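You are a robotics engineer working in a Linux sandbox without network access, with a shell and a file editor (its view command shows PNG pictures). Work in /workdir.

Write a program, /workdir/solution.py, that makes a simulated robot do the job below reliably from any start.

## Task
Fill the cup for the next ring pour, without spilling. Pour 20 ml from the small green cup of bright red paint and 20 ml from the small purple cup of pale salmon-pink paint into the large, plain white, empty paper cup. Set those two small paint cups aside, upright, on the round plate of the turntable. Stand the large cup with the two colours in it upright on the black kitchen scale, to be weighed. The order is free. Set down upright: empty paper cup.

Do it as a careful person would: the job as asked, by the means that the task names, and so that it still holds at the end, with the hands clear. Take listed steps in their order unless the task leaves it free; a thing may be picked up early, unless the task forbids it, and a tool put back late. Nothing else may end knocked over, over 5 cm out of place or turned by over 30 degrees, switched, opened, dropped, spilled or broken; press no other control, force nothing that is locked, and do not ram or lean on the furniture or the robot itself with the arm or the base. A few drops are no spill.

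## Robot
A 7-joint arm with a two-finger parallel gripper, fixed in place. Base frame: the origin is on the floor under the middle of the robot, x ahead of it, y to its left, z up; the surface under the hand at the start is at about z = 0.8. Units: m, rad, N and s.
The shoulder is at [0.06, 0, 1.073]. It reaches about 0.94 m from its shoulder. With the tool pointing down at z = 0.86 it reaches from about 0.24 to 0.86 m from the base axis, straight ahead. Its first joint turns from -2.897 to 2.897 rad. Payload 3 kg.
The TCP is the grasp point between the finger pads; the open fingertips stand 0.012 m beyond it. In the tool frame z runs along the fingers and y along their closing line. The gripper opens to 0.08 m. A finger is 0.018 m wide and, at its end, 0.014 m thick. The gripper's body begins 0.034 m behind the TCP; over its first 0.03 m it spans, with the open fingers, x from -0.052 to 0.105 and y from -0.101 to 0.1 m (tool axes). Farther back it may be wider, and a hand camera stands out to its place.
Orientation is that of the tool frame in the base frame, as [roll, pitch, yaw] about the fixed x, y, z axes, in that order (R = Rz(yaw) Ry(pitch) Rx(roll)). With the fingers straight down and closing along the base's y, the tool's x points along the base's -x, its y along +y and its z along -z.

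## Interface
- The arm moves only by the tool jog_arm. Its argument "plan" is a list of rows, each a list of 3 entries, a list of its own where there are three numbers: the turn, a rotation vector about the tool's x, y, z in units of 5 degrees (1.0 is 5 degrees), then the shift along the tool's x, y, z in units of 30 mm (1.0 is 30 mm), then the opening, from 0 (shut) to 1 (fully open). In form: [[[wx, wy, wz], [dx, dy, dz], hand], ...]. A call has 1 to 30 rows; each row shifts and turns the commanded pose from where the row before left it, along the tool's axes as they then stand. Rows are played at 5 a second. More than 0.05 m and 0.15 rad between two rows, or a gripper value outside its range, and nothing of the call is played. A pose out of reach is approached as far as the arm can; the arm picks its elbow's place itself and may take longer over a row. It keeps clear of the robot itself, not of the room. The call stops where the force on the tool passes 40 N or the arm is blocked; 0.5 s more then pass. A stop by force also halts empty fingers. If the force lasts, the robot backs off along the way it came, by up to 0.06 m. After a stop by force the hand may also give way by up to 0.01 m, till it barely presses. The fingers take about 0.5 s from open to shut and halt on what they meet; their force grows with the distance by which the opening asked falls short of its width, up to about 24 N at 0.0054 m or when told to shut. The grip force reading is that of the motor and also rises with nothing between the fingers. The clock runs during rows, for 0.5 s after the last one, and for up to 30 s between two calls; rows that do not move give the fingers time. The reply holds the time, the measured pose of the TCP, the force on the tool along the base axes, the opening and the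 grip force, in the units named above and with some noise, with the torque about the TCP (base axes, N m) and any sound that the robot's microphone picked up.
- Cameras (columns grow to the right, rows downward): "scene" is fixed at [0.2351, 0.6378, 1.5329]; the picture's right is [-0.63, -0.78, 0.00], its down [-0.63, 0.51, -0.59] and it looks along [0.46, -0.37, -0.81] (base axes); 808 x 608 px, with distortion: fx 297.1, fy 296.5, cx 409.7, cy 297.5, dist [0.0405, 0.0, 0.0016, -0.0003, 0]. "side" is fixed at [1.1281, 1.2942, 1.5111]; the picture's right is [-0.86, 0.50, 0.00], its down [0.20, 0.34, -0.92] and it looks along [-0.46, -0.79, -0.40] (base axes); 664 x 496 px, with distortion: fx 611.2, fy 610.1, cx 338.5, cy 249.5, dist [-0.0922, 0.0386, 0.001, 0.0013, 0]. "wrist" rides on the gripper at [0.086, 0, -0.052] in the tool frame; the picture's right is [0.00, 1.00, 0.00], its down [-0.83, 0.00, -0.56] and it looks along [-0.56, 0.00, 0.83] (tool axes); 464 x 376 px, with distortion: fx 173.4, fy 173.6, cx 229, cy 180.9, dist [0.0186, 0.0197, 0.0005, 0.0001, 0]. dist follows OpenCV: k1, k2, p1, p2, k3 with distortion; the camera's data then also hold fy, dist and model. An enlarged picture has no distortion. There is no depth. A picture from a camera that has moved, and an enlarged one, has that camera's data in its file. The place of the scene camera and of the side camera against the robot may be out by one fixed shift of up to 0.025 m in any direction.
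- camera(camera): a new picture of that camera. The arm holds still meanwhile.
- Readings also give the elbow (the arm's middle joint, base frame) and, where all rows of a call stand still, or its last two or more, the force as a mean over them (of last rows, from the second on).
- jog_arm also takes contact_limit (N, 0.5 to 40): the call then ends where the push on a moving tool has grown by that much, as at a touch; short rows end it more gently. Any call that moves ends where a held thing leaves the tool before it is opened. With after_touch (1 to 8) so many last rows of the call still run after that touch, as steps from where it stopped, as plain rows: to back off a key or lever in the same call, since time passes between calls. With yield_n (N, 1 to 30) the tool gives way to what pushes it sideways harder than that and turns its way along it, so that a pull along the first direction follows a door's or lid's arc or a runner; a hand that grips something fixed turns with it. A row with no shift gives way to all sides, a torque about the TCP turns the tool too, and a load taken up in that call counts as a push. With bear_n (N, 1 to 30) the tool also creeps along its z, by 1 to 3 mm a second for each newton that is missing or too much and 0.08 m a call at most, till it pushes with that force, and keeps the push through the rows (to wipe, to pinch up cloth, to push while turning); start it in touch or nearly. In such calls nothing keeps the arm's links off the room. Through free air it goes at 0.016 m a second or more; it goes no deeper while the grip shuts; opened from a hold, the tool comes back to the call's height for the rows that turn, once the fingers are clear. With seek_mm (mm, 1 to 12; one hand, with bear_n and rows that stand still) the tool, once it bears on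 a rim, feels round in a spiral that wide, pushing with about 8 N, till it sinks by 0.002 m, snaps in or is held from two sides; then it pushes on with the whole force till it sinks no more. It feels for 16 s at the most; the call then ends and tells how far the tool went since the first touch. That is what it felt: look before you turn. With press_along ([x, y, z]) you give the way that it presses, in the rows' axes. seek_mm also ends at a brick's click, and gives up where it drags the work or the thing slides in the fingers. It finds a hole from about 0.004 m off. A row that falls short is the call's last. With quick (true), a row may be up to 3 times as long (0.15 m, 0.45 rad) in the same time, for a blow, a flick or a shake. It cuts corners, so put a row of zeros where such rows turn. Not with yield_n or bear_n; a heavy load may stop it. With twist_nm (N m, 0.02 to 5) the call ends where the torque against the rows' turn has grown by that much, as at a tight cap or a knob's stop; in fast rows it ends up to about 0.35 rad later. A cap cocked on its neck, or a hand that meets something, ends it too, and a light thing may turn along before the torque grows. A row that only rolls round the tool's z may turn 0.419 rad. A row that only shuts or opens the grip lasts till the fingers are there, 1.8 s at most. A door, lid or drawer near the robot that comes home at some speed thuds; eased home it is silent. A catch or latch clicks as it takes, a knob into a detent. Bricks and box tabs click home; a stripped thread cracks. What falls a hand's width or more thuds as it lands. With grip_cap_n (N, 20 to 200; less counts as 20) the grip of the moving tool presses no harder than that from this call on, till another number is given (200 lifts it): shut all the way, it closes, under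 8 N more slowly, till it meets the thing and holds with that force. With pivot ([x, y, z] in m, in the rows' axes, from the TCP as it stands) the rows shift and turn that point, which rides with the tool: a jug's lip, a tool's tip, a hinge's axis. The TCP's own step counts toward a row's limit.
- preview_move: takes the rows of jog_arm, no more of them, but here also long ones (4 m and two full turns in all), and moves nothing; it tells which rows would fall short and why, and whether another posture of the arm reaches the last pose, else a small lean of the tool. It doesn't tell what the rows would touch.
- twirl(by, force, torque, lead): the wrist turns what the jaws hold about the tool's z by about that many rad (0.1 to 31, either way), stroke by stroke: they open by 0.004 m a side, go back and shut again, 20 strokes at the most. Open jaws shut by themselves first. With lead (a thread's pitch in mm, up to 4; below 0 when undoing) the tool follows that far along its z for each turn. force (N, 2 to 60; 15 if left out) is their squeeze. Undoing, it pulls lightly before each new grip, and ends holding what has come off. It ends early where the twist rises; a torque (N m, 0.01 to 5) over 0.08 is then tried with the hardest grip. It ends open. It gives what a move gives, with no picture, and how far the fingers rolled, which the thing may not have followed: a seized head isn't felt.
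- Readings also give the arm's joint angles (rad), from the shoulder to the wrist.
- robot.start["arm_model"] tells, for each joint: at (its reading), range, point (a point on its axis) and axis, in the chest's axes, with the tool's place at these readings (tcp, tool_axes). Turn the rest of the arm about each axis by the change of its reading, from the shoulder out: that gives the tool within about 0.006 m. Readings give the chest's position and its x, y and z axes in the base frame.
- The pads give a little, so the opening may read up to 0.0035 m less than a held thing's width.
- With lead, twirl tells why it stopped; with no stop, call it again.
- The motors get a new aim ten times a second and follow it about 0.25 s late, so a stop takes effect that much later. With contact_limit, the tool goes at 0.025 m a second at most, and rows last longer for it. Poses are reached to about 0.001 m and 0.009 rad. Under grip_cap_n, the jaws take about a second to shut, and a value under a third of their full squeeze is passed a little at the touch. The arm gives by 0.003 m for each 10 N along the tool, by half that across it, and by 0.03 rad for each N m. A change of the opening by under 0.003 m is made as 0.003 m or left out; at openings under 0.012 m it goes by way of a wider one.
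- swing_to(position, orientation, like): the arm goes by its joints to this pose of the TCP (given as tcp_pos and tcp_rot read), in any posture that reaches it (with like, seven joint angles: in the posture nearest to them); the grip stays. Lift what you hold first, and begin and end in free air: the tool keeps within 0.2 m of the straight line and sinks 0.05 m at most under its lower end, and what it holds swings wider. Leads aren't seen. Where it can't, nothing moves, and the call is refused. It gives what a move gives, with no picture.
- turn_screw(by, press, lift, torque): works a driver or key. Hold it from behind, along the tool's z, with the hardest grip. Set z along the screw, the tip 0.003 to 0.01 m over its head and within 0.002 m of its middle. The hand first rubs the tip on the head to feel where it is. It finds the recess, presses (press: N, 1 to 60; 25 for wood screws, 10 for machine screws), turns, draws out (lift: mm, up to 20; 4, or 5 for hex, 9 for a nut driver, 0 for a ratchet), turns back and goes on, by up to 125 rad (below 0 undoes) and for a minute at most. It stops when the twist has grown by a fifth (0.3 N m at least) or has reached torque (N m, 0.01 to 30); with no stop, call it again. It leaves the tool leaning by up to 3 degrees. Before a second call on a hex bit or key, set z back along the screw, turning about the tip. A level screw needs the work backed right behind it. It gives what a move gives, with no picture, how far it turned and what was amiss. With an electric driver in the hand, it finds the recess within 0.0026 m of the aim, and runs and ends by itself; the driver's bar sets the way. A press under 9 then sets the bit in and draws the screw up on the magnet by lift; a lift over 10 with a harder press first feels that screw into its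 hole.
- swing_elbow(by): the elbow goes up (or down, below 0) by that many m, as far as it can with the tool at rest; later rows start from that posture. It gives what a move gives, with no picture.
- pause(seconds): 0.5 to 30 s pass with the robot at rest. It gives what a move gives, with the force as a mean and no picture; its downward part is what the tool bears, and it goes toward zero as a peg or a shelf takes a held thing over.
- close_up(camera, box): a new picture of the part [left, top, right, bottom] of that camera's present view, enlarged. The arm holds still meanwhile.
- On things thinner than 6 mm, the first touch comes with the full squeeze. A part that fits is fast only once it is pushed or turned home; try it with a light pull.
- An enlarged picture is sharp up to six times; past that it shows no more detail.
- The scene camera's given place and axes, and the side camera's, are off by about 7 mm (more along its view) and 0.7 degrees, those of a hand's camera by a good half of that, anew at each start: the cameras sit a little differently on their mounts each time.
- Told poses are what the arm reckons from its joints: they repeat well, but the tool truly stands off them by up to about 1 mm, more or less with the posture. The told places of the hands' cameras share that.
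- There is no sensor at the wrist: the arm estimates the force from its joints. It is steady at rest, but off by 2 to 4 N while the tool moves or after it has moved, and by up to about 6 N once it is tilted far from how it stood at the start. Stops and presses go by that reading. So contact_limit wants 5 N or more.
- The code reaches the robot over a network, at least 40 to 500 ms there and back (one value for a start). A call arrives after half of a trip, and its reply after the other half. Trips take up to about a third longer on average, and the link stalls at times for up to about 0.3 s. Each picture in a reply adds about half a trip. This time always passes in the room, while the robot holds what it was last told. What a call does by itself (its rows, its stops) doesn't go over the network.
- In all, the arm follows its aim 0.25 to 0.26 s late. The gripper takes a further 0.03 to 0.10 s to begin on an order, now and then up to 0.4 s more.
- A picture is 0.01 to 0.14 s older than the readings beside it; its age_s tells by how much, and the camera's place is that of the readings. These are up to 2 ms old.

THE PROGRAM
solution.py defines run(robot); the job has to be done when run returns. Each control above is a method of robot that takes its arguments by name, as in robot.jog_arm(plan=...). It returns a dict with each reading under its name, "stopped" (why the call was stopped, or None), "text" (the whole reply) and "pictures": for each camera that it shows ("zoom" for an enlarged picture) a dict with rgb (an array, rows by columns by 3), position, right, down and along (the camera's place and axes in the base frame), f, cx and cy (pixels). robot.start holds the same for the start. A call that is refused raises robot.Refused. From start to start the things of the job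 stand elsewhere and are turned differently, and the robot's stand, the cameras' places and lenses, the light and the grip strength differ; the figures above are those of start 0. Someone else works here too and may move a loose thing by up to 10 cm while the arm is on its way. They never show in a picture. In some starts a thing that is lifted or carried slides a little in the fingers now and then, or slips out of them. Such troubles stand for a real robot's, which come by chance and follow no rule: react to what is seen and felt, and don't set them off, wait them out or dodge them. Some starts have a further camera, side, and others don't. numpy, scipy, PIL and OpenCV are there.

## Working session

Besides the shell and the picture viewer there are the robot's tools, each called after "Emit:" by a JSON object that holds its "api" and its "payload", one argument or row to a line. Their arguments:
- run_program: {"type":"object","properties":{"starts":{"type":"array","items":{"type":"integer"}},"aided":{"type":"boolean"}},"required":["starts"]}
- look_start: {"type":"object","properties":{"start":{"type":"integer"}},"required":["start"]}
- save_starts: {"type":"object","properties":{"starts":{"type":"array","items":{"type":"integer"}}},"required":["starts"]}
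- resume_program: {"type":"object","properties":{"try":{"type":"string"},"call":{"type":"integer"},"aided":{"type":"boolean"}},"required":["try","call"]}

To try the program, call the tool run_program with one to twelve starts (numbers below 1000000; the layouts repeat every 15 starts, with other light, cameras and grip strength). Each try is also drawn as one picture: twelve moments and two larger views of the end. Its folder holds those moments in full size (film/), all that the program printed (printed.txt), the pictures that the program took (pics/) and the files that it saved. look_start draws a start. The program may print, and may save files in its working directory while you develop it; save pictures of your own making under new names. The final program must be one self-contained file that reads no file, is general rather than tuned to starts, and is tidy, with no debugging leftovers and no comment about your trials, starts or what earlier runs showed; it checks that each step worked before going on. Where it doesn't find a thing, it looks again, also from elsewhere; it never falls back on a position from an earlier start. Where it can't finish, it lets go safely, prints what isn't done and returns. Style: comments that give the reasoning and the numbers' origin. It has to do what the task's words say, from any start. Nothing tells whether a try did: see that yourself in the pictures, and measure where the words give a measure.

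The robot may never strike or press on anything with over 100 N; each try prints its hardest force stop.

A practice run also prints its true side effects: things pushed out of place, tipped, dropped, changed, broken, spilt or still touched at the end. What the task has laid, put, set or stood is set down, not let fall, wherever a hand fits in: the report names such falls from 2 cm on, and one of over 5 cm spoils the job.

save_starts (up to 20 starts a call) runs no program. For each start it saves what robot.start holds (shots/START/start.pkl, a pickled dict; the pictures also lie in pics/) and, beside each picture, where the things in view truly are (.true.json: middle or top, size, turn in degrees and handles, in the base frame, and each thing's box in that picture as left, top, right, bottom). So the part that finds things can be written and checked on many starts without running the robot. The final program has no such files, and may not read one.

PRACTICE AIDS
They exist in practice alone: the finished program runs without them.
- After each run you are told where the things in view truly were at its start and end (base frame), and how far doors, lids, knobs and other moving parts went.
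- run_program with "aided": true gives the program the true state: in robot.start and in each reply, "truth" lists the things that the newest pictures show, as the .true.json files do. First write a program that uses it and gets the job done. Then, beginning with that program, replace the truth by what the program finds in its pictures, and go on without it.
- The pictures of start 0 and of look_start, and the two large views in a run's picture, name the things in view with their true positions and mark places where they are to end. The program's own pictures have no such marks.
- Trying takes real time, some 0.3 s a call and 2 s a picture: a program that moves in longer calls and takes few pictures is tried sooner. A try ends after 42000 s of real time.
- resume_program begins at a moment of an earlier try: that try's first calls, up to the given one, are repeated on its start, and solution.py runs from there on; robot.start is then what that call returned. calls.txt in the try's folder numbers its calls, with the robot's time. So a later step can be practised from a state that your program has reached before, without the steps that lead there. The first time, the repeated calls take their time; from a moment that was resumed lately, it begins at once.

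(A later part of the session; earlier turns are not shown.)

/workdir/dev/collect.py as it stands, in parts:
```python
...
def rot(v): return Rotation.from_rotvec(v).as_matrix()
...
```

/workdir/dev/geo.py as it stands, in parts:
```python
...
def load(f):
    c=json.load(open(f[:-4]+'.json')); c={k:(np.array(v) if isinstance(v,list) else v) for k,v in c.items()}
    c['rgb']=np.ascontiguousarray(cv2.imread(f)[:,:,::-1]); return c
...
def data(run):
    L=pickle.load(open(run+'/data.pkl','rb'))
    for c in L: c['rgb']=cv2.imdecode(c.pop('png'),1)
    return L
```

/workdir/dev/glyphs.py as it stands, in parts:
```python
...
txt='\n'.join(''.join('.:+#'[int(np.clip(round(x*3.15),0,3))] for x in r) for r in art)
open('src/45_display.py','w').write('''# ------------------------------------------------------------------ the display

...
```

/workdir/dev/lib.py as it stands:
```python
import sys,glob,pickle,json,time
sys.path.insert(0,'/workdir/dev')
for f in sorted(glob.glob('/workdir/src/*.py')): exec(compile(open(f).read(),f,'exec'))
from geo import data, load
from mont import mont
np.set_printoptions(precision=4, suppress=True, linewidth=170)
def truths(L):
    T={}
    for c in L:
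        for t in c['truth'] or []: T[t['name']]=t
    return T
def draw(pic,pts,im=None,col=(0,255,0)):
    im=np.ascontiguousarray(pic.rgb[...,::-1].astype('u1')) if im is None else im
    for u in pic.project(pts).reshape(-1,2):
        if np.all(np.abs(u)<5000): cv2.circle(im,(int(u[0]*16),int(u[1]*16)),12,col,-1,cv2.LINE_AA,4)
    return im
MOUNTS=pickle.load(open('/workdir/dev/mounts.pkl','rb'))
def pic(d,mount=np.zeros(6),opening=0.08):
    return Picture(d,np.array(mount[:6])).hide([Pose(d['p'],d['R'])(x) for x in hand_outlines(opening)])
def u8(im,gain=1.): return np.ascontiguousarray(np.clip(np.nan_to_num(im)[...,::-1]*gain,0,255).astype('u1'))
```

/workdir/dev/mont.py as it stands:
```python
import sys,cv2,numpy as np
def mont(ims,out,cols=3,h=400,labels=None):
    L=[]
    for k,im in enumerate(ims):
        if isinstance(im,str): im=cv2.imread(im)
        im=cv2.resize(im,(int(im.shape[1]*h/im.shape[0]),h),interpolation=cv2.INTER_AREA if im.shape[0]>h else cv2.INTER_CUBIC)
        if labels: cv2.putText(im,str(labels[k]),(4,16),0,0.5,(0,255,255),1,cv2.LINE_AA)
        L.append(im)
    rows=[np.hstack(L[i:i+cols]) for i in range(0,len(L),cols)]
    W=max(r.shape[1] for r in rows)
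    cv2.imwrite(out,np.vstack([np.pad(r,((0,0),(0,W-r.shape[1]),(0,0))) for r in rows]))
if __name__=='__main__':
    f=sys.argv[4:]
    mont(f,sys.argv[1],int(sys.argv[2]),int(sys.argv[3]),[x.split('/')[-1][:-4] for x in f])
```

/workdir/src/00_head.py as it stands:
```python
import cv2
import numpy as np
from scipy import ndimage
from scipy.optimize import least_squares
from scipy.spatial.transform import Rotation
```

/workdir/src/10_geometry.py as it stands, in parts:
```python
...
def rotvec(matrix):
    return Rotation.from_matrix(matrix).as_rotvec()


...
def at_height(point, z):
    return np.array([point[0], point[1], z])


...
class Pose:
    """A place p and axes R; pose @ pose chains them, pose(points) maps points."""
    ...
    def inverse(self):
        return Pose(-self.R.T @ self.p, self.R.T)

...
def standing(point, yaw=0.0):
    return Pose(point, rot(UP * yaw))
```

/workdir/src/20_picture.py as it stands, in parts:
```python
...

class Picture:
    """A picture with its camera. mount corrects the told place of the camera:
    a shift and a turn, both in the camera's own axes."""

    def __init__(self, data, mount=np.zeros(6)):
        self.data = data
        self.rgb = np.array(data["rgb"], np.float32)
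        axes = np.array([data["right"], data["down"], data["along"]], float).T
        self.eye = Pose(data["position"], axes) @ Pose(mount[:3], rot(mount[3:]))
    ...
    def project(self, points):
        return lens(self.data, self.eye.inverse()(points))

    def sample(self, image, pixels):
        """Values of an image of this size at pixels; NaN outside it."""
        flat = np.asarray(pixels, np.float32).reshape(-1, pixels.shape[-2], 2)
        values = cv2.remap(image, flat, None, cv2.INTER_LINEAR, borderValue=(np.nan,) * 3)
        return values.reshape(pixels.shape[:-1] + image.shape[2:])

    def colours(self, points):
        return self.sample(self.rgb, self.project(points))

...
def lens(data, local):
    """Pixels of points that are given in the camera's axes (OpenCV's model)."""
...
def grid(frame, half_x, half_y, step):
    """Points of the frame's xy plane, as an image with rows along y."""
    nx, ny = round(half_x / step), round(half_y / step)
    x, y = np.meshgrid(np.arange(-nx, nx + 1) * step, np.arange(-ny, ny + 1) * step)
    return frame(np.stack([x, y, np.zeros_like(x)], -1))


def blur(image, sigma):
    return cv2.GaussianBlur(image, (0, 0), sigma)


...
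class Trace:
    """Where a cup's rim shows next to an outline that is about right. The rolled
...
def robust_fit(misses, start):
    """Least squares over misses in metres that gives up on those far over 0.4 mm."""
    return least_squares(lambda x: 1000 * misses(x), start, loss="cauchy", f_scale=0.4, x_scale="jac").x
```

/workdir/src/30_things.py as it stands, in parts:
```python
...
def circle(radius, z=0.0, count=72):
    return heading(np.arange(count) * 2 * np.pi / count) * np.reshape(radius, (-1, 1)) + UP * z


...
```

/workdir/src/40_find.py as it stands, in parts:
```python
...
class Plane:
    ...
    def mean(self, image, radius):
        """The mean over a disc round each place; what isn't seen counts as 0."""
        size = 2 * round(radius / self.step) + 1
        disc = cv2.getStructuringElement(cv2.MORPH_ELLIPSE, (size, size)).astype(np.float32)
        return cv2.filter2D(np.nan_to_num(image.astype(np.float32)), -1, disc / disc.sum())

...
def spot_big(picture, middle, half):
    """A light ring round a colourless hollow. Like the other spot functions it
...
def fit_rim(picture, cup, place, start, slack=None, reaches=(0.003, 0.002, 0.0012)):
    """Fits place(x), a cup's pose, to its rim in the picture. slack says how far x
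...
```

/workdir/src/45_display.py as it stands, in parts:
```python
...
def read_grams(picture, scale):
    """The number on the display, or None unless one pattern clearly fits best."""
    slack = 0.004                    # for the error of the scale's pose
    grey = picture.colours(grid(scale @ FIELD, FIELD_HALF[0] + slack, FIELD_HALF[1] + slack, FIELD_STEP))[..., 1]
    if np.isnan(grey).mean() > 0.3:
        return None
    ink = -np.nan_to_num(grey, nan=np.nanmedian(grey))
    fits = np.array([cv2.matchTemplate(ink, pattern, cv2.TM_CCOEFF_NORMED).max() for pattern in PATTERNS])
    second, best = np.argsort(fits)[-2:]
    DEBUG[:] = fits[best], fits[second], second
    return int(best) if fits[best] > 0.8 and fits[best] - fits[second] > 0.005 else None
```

```bash
cd /workdir && python3 - <<'E'
s=open('src/45_display.py').read()
s=s.replace("    DEBUG[:] = fits[best], fits[second], second\n","").replace("fits[best] > 0.8 and fits[best] - fits[second] > 0.005","fits[best] > 0.84 and fits[best] - fits[second] > 0.025")
open('src/45_display.py','w').write(s)
E
cat > src/50_stereo.py <<'E'
# ------------------------------------------------------------------ what stands around


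def raised_points(main, others):
    """Points on whatever stands above the table, from enlarged pictures taken a
    few centimetres apart. Each pixel gets the height at which the other pictures
    agree with it best. Only clear agreement counts, which leaves edges and rims."""
    heights = TABLE + np.arange(-2, 60) * 0.004
    width, rows = main.size
    u, v = np.meshgrid(np.arange(width), np.arange(rows))
    rays = np.stack([(u - main.data["cx"]), (v - main.data["cy"]), np.full(u.shape, main.data["f"])], -1)
    rays = rays @ main.eye.R.T
    rays /= np.maximum(-rays[..., 2:], 1)           # one metre down each
    frame = np.float32([[0, 0], [width, 0], [width, rows], [0, rows]]) * 0.8 + 20
    frame_rays = rays[frame[:, 1].astype(int), frame[:, 0].astype(int)]

    def detail(picture):
        soft = blur(np.sqrt(picture.rgb), 0.8)
        return soft - 0.7 * blur(soft, 4)           # exposure differs between pictures

    own, details, costs = detail(main), [detail(other) for other in others], []
    for height in heights:
        marks, misfits = main.eye.p + frame_rays * (main.eye.p[2] - height), []
        for other, image in zip(others, details):
            warp = cv2.getPerspectiveTransform(np.float32(other.project(marks)), np.floor(frame))
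            seen = cv2.warpPerspective(image, warp, (width, rows), borderValue=(np.nan,) * 3)
            misfits.append(blur(np.fmin(cv2.transform(cv2.absdiff(seen, own), np.ones((1, 3))), 3), 2))
        costs.append(np.sum(misfits, 0) - np.max(misfits, 0))      # one view may be blocked
    costs = np.array(costs)
    best, least = costs.argmin(0), costs.min(0)
    elsewhere = np.where(np.abs(np.arange(len(heights))[:, None, None] - best) > 4, costs, np.inf).min(0)
    clear = (least < 0.6 * elsewhere) & (elsewhere - least > 0.5) & (heights[best] > TABLE + 0.014)
    points = main.eye.p + rays[clear] * (main.eye.p[2] - heights[best[clear], None])
    cells, counts = np.unique(np.rint(points / 0.004), axis=0, return_counts=True)
    points = cells[counts > 1] * 0.004
    return points[cKDTree(points).query_ball_point(points, 0.01, return_length=True) > 5]
E
sed -i 's/^from scipy.spatial.transform import Rotation/from scipy.spatial import cKDTree\nfrom scipy.spatial.transform import Rotation/' src/00_head.py
cat >> dev/lib.py <<'E'
def topview(P,c,half=0.22,extra=()):
    im=np.zeros((330,330,3),'u1'); k=165/half
    col=cv2.applyColorMap(np.clip((P[:,2]-TABLE)/0.16*255,0,255).astype('u1')[:,None],cv2.COLORMAP_JET)[:,0] if len(P) else []
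    for i in np.argsort(P[:,2]): cv2.circle(im,(int(165-(P[i,1]-c[1])*k),int(165-(P[i,0]-c[0])*k)),1,col[i].tolist(),-1)
    for q in extra: cv2.circle(im,(int(165-(q[1]-c[1])*k),int(165-(q[0]-c[0])*k)),1,(255,255,255),-1)
    return im
E
cat > /tmp/a.py <<'E'
exec(open('/workdir/dev/lib.py').read())
ims=[]
for s,n in [(0,'red'),(3,'red'),(7,'red'),(9,'red'),(1,'salmon'),(5,'salmon'),(8,'salmon'),(11,'salmon')]:
    L=data(f'runs/009_start{s}'); T=truths(L); t0=time.time()
    ps=[pic(d,MOUNTS[s]) for d in L if d['tag']==f'stereo {n} paint cup']
    P=raised_points(ps[0],ps[1:]); c=T[n+' paint cup']['centre']; print(len(P),round(time.time()-t0,1),end='; ')
    ims+=[u8(ps[0].colours(grid(standing(at_height(c,0.855),np.pi/2),0.22,0.22,0.44/330))[:,::-1],1.2),topview(P,c,extra=[t['centre'] for t in T.values() if 'cup' in t['name']])]
mont(ims,'v/a.png',4,330)
E
python3 /tmp/a.py 2>&1 | grep -v Warn
```

```text
3032 0.8; 3795 0.6; 5351 0.6; 2374 0.7; 2844 0.6; 5171 0.6; 4168 0.7; 2025 0.6; 
```

View /workdir/v/a.png

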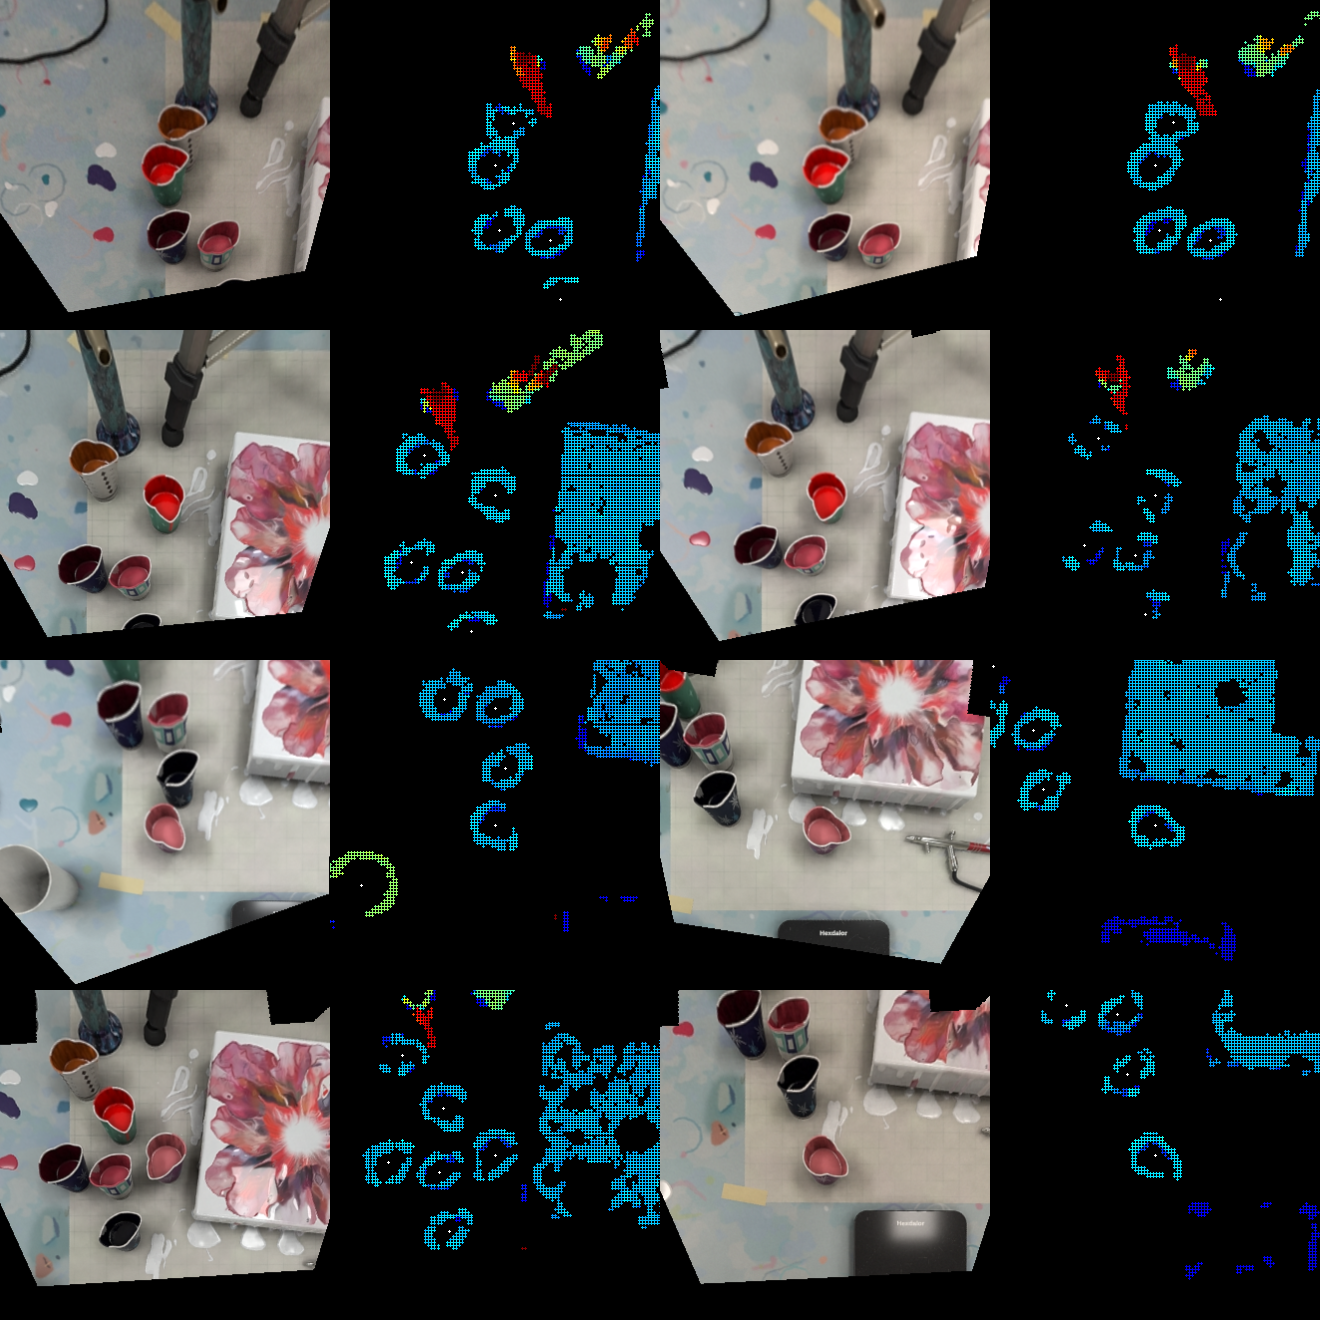

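```bash
cd /workdir && python3 - <<'E'
s=open('src/50_stereo.py').read()
s=s.replace("soft = blur(np.sqrt(picture.rgb), 0.8)","soft = blur(np.sqrt(picture.rgb), 1.3)")
s=s.replace("clear = (least < 0.6 * elsewhere) & (elsewhere - least > 0.5) & (heights[best] > TABLE + 0.014)","clear = (least < 0.7 * elsewhere) & (elsewhere - least > 0.4) & (heights[best] > TABLE + 0.014)\n    slope = np.linalg.norm(np.gradient(own, axis=(0, 1)), axis=0).sum(-1)\n    clear &= slope > 0.5 * ndimage.maximum_filter(np.nan_to_num(slope), 9)    # the edge, not its halo")
open('src/50_stereo.py','w').write(s)
E
cat >> src/40_find.py <<'E'


def trace_big(picture, near):
    """The large cup's rim in a picture whose camera may be well out of place."""
    found = spot_big(picture, near, 0.09)
    if not found:
        return None
    pose, share = fit_rim(picture, BIG, Pose, found[0][1].p, reaches=(0.004, 0.002, 0.0012))
    return Trace(picture, pose(BIG.rim), 0.0012) if share > 0.7 else None


def fit_mount(views, near):
    """The camera's true mount and the large cup's place, from (picture, trace) pairs;
    and the least share of the rim that agrees with them in any picture."""
    def pixels(x):
        rim = BIG.rim + at_height(x[6:], TABLE)
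        return [lens(picture.data, (told_eye(picture.data) @ mounted(x[:6])).inverse()(rim)) for picture, _ in views]

    def misses(x):
        # The mount is right to about 5 mm and 0.01 rad: these weigh as 0.5 mm misses.
        return np.concatenate([trace.misses(seen) for (_, trace), seen in zip(views, pixels(x))]
                              + [0.1 * x[:3], 0.05 * x[3:6]])

    x = robust_fit(misses, least_squares(misses, np.r_[np.zeros(6), near[:2]]).x)
    return mounted(x[:6]), at_height(x[6:], TABLE), min(t.share(seen) for (_, t), seen in zip(views, pixels(x)))
E
python3 - <<'E'
s=open('/workdir/src/20_picture.py').read()
a=s.index('class Picture'); b=s.index('    def sample')
s=s[:a]+'''def told_eye(data):
    return Pose(data["position"], np.array([data["right"], data["down"], data["along"]], float).T)


def mounted(error):
    return Pose(error[:3], rot(error[3:]))


class Picture:
    """A picture, with its camera's lens in data and its camera's pose in eye."""

    def __init__(self, data, eye):
        self.data, self.eye = data, eye
        self.rgb = np.array(data["rgb"], np.float32)
        self.size = np.array(self.rgb.shape[1::-1])

    def depth(self, points):
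        return (np.asarray(points) - self.eye.p) @ self.eye.R[:, 2]

    def project(self, points):
        return lens(self.data, self.eye.inverse()(points))

'''+s[b:]
open('/workdir/src/20_picture.py','w').write(s)
s=open('/workdir/dev/lib.py').read()
s=s.replace("return Picture(d,np.array(mount[:6]))","return Picture(d,told_eye(d)@(mount if isinstance(mount,Pose) else mounted(np.array(mount[:6]))))")
open('/workdir/dev/lib.py','w').write(s)
E
cat > /tmp/b.py <<'E'
exec(open('/workdir/dev/lib.py').read())
for s in range(12):
    L=data(f'runs/009_start{s}'); T=truths(L); c=at_height(T['empty pouring cup']['centre'],TABLE)
    ps=[pic(d) for d in L if d['tag']=='cal']; V=[(p,trace_big(p,c)) for p in ps]; ok=[v[1] is not None for v in V]
    line=''
    for use in([0,1,2,3,4],[0,2,3,4]):
        m,b,sh=fit_mount([V[k] for k in use if ok[k]],c); line+=' %s %s %s %.2f |'%((m.p*1000).round(1),np.degrees(rotvec(m.R)).round(2),((b-c)[:2]*1000).round(1),sh)
    print(s,sum(ok),line)
E
python3 /tmp/b.py 2>&1 | grep -v Warn; sed -i "s/\[(0,'red'),(3,'red'),(7,'red'),(9,'red'),(1,'salmon'),(5,'salmon'),(8,'salmon'),(11,'salmon')\]/[(0,'red'),(9,'red'),(8,'salmon'),(11,'salmon')]/; s/ims+=.*\[:,::-1\],1.2),/ims+=[/" /tmp/a.py;  python3 /tmp/a.py 2>&1 | grep -v Warn
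```

```text
0 5  [ 1.1 -0.5  3.4] [-0.31 -0.12 -0.06] [0.8 1.6] 0.89 | [ 1.1 -0.6  3.5] [-0.33 -0.13 -0.  ] [0.8 1.7] 0.89 |
1 5  [ 3.4 -0.8 -2.2] [-0.32  0.3   0.27] [ 0.7 -2.1] 0.94 | [ 3.4 -0.8 -2.2] [-0.33  0.3   0.27] [ 0.7 -2.1] 0.94 |
2 5  [ 0.5  0.  -3.4] [ 0.12 -0.42  0.25] [1.6 0.8] 0.97 | [ 0.6  0.  -3.2] [ 0.11 -0.43  0.26] [1.6 0.8] 0.97 |
3 5  [0.2 2.4 1.2] [-0.07 -0.4  -0.29] [-1.2  0.5] 0.97 | [0.1 2.4 1.2] [-0.08 -0.38 -0.4 ] [-1.1  0.6] 0.97 |
4 5  [ 0.8 -5.4 -7.7] [ 0.22 -0.19  0.01] [-0.5  0.7] 0.99 | [ 0.8 -5.5 -7.7] [ 0.21 -0.18 -0.01] [-0.4  0.7] 0.99 |
5 5  [-1.2  1.9  0.5] [0.09 0.33 0.42] [-1.  -1.2] 0.76 | [-1.2  1.8  0.6] [0.08 0.33 0.42] [-0.9 -1.2] 0.76 |
6 4  [  2.4  -0.8 -10.3] [-0.14  0.49 -0.44] [-1.2  0.3] 0.97 | [  1.8  -1.2 -10. ] [-0.16  0.53 -1.01] [-1.7 -0.1] 0.97 |
7 5  [ 4.2 -1.7 -9.5] [-0.13 -0.2  -0.13] [-1.9  1.3] 0.90 | [ 4.2 -1.6 -9.6] [-0.12 -0.21 -0.1 ] [-2.   1.3] 0.90 |
8 2  [ -1.9   1.9 -12.4] [ 0.19 -0.14  0.08] [ 0.  -1.6] 0.85 | [-0.  14.4 -1.1] [0.39 0.12 0.13] [ 12.9 -12.7] 0.85 |
9 5  [-2.8 -0.  -8.5] [-0.11 -0.14 -0.06] [ 1.1 -0.6] 1.00 | [-2.9 -0.  -8.4] [-0.12 -0.13 -0.09] [ 1.1 -0.6] 1.00 |
10 5  [ 2.2 -3.1 -1.6] [-0.44 -0.27  0.09] [-0.9 -0.1] 0.42 | [ 2.2 -3.2 -1.6] [-0.45 -0.26  0.07] [-0.9 -0. ] 0.94 |
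11 5  [-5.1 -0.5 -2.1] [ 0.14 -0.11  0.14] [-0.9 -1.1] 1.00 | [-5.  -0.6 -2. ] [ 0.13 -0.12  0.16] [-0.8 -1.1] 1.00 |
1653 0.6; 1562 0.5; 2243 0.5; 1004 0.5; 
```

View /workdir/v/a.png

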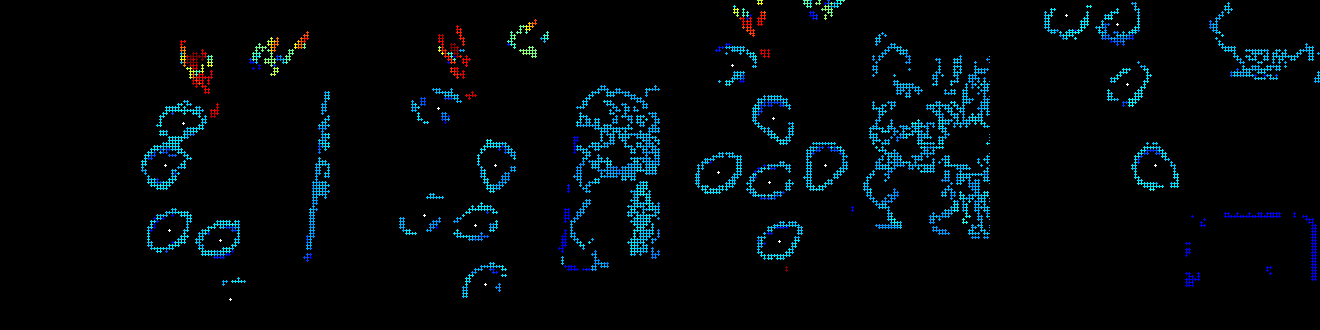

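```bash
cd /workdir && cat > /tmp/b.py <<'E'
exec(open('/workdir/dev/lib.py').read())
for s,n in [(0,'red'),(9,'red'),(11,'salmon'),(8,'salmon'),(4,'red')]:
    L=data(f'runs/009_start{s}'); T=truths(L); D=[d for d in L if d['tag']==f'stereo {n} paint cup']
    ps=[pic(d,MOUNTS[s]) for d in D]; c=at_height(T[n+' paint cup']['centre'],TABLE)
    G=grid(Pose(c+[0,0.08,0]),0.06,0.04,0.0005); ims=[np.nan_to_num(p.colours(G)[...,1],nan=100) for p in ps]
    G=grid(Pose(c+[0,0,0.055]),0.035,0.035,0.0005); im2=[np.nan_to_num(p.colours(G)[...,1],nan=100) for p in ps]
    f=lambda a:np.clip(a-blur(a,4),-20,20)
    def sh(a,b):
        r=cv2.matchTemplate(f(b),f(a)[12:-12,12:-12],cv2.TM_CCOEFF_NORMED); return (np.array(np.unravel_index(r.argmax(),r.shape))-12)*0.5
    print(s,[sh(ims[0],i).tolist() for i in ims[1:]],[sh(im2[0],i).tolist() for i in im2[1:]],[round(d['age_s'],2) for d in D if 'age_s' in d],[(d['p']-D[0]['p']).round(3).tolist() for d in D[1:]])
L=data('runs/009_start9'); mont([u8(d['rgb']) for d in L if d['tag']=='stereo red paint cup'][:4],'v/a.png',4,290)
E
python3 /tmp/b.py 2>&1 | grep -v Warn
```

```text
0 [[0.0, 0.5], [-1.0, 0.0], [0.5, -0.5], [0.0, 0.0]] [[0.5, 0.5], [-1.0, 0.0], [0.5, 0.0], [0.0, -0.5]] [0.13, 0.1, 0.1, 0.13, 0.12] [[-0.007, 0.038, 0.0], [0.007, -0.04, 0.0], [-0.038, -0.007, -0.01], [0.039, 0.005, 0.009]]
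9 [[-6.0, 0.5], [6.0, -1.5], [0.0, 6.0], [-2.0, -6.0]] [[0.0, -0.5], [-1.0, 0.0], [-0.5, -1.0], [0.0, 0.0]] [0.02, 0.03, 0.04, 0.04, 0.03] [[-0.008, 0.04, 0.0], [0.009, -0.038, -0.001], [-0.038, -0.008, 0.001], [0.039, 0.009, -0.002]]
11 [[0.0, -0.5], [0.5, 0.0], [-0.5, -0.5], [0.0, -0.5]] [[0.0, -0.5], [0.0, 0.0], [-0.5, -0.5], [0.0, 0.0]] [0.09, 0.1, 0.09, 0.09, 0.11] [[-0.002, 0.041, 0.0], [0.004, -0.037, -0.001], [-0.04, -0.001, 0.001], [0.04, 0.003, -0.003]]
8 [[-6.0, 0.0], [6.0, 0.0], [0.5, 6.0], [-1.0, -6.0]] [[0.0, 0.0], [-0.5, 0.5], [0.0, 0.0], [0.0, 0.5]] [0.04, 0.02, 0.01, 0.01, 0.02] [[-0.003, 0.04, 0.001], [0.004, -0.04, 0.001], [-0.039, -0.003, 0.004], [0.041, 0.004, -0.001]]
4 [[-6.0, 0.5], [6.0, -0.5], [2.5, 6.0], [-2.0, -6.0]] [[1.0, -0.5], [-0.5, 0.5], [0.0, -0.5], [0.5, 0.5]] [0.05, 0.03, 0.03, 0.04, 0.04] [[-0.008, 0.038, 0.002], [0.007, -0.039, 0.0], [-0.038, -0.007, -0.007], [0.039, 0.007, 0.01]]
```

View /workdir/v/a.png

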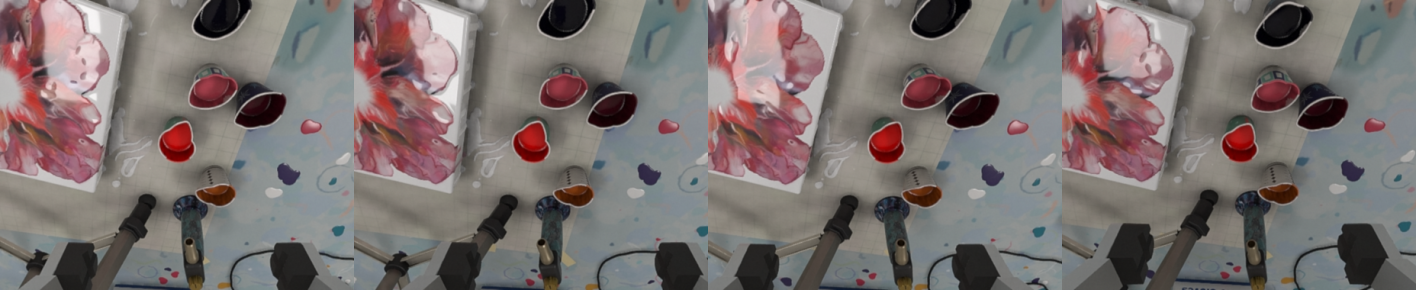

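```bash
cd /workdir && python3 - <<'E'
s=open('src/50_stereo.py').read()
s=s.replace("""        soft = blur(np.sqrt(picture.rgb), 1.3)
        return soft - 0.7 * blur(soft, 4)           # exposure differs between pictures
""","""        """+'"""'+"""Faint and strong edges made alike, whatever the exposure."""+'"""'+"""
        soft = blur(np.sqrt(picture.rgb), 1.3)
        soft -= 0.85 * blur(soft, 4)
        contrast = np.sqrt(blur(np.nan_to_num(soft - blur(soft, 4)) ** 2, 3).mean(-1, keepdims=True))
        return soft * 0.5 / (contrast + 0.3)
""")
open('src/50_stereo.py','w').write(s)
E
sed -i "s/\[(0,'red'),(9,'red'),(8,'salmon'),(11,'salmon')\]/[(0,'red'),(9,'red'),(8,'salmon'),(11,'salmon'),(4,'red'),(6,'red'),(2,'red'),(10,'salmon')]/" /tmp/a.py;  python3 /tmp/a.py 2>&1 | grep -v Warn
```

```text
2741 0.7; 3209 0.6; 3737 0.6; 1487 0.7; 4092 0.6; 2099 0.6; 2777 0.7; 1627 0.6; 
```

View /workdir/v/a.png

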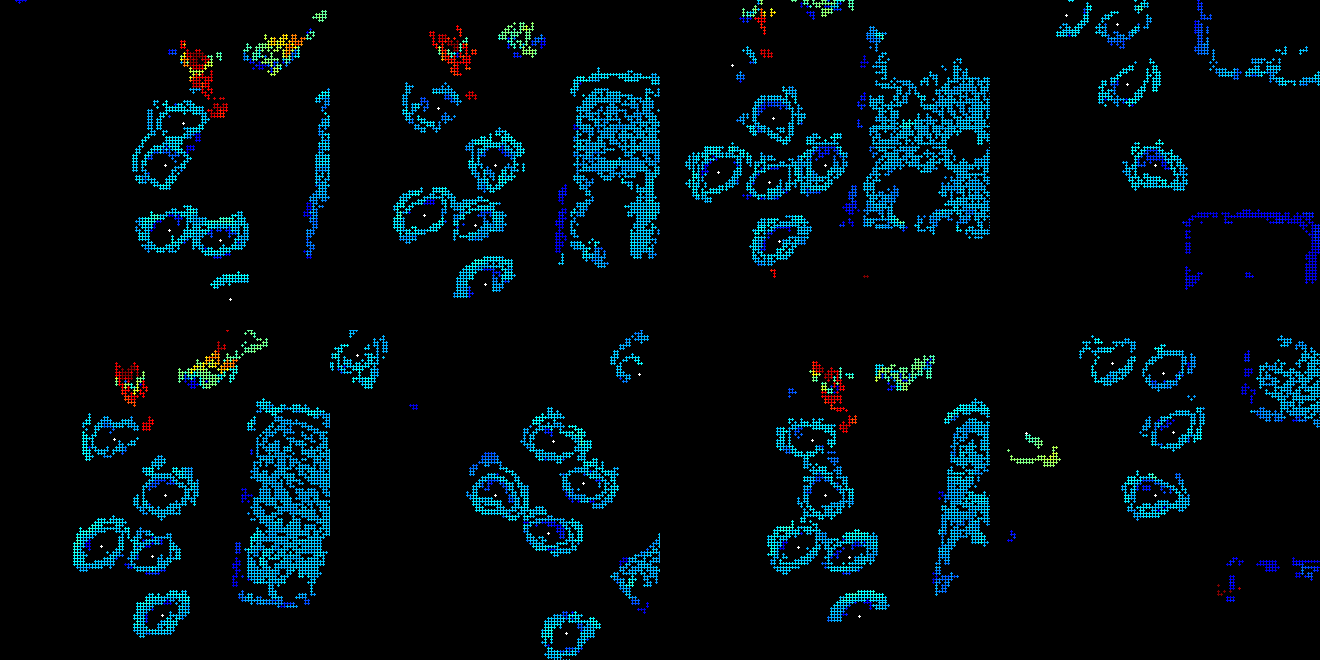

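```bash
cd /workdir && python3 - <<'E'
s=open('src/50_stereo.py').read()
s=s.replace("slope = np.linalg.norm(np.gradient(own, axis=(0, 1)), axis=0).sum(-1)","slope = np.linalg.norm(np.gradient(blur(np.sqrt(main.rgb), 0.8), axis=(0, 1)), axis=0).sum(-1)")
s=s.replace("slope > 0.5 * ndimage.maximum_filter(np.nan_to_num(slope), 9)","slope > 0.35 * ndimage.maximum_filter(np.nan_to_num(slope), 15)")
open('src/50_stereo.py','w').write(s)
E
python3 /tmp/a.py 2>&1 | grep -v Warn; python3 - <<'E'
import pickle,numpy as np
for s in range(0,20,3):
    d=pickle.load(open(f'/workdir/shots/{s}/start.pkl','rb')); w=d['pictures']['wrist']
    if s==0: print(list(d), list(w), [ (j['range']) for j in d['arm_model']['joints']] if 'joints' in d['arm_model'] else d['arm_model'])
    print(d['tcp_pos'],np.round(np.array(w['position'])-d['tcp_pos'],4),np.round(w['along'],3),round(w['f']),w['cx'],w['cy'],w['rgb'].shape,d['chest position'])
E
```

```text
1698 0.7; 1900 0.6; 2313 0.6; 911 0.7; 2604 0.6; 1124 0.6; 1744 0.7; 1045 0.6; 
['stopped', 'text', 'time_s', 'tcp_pos', 'tcp_rot', 'contact_force', 'torque', 'width', 'finger_force', 'joint angles', 'elbow', 'chest position', 'chest axes', 'pictures', 'arm_model'] ['position', 'right', 'down', 'along', 'f', 'cx', 'cy', 'fy', 'dist', 'model', 'age_s', 'rgb'] {'at': [-0.11153, -0.47944, -0.01798, 2.32059, -0.0082, 1.29992, -0.12584], 'range': [[-2.86234, 2.86234], [-1.72788, 1.72788], [-2.86234, 2.86234], [0.10472, 3.03687], [-2.86234, 2.86234], [-0.57596, 3.12414], [-3.64774, 2.07694]], 'point': [[0.06, 0.0, 0.0], [0.06, 0.0, 0.0], [-0.0849, 0.0162, 0.2804], [-0.0123, 0.0066, 0.3184], [0.3766, -0.043, 0.2954], [0.3766, -0.043, 0.2954], [0.464, -0.054, 0.1884]], 'axis': [[0.0, 0.0, 1.0], [0.1113, 0.9938, 0.0], [-0.4584, 0.0513, 0.8872], [0.1271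, 0.9919, 0.0083], [0.9561, -0.1203, -0.2671], [0.1249, 0.9922, 0.0003], [0.0006, 0.0003, -1.0]], 'slides': [False, False, False, False, False, False, False], 'tcp': [0.4641, -0.054, 0.0884], 'tool_axes': [[-1.0, -0.0007, -0.0006], [-0.0007, 1.0, 0.0003], [0.0006, 0.0003, -1.0]]}
[0.4642, -0.0541, 1.1615] [-0.086   0.001   0.0521] [ 0.563  0.001 -0.827] 173 229.0 180.9 (376, 464, 3) [-0.0001, 0.0001, 1.0727]
[0.2573, 0.3935, 1.1724] [-0.0874  0.0006  0.0522] [ 0.56   0.001 -0.828] 173 229.0 180.9 (376, 464, 3) [0.0001, 0.0002, 1.073]
[0.4432, 0.1594, 1.1954] [-0.0876  0.0002  0.0516] [ 0.564 -0.001 -0.826] 173 229.0 180.9 (376, 464, 3) [-0.0001, 0.0001, 1.0731]
[0.1778, 0.4761, 1.1628] [-0.0853 -0.0006  0.0522] [ 0.562  0.001 -0.827] 173 229.0 180.9 (376, 464, 3) [0.0002, 0.0001, 1.073]
[0.4153, 0.1573, 1.1884] [-0.0877 -0.0004  0.0524] [ 0.563 -0.    -0.826] 173 229.0 180.9 (376, 464, 3) [0.0003, 0.0001, 1.0729]
[0.4388, -0.0568, 1.1999] [-0.085   0.0007  0.0525] [ 0.563  0.    -0.827] 173 229.0 180.9 (376, 464, 3) [-0.0, -0.0, 1.0729]
[0.4974, -0.1455, 1.1811] [-0.0858  0.0012  0.0521] [ 0.563  0.    -0.827] 173 229.0 180.9 (376, 464, 3) [-0.0001, -0.0, 1.0731]
```

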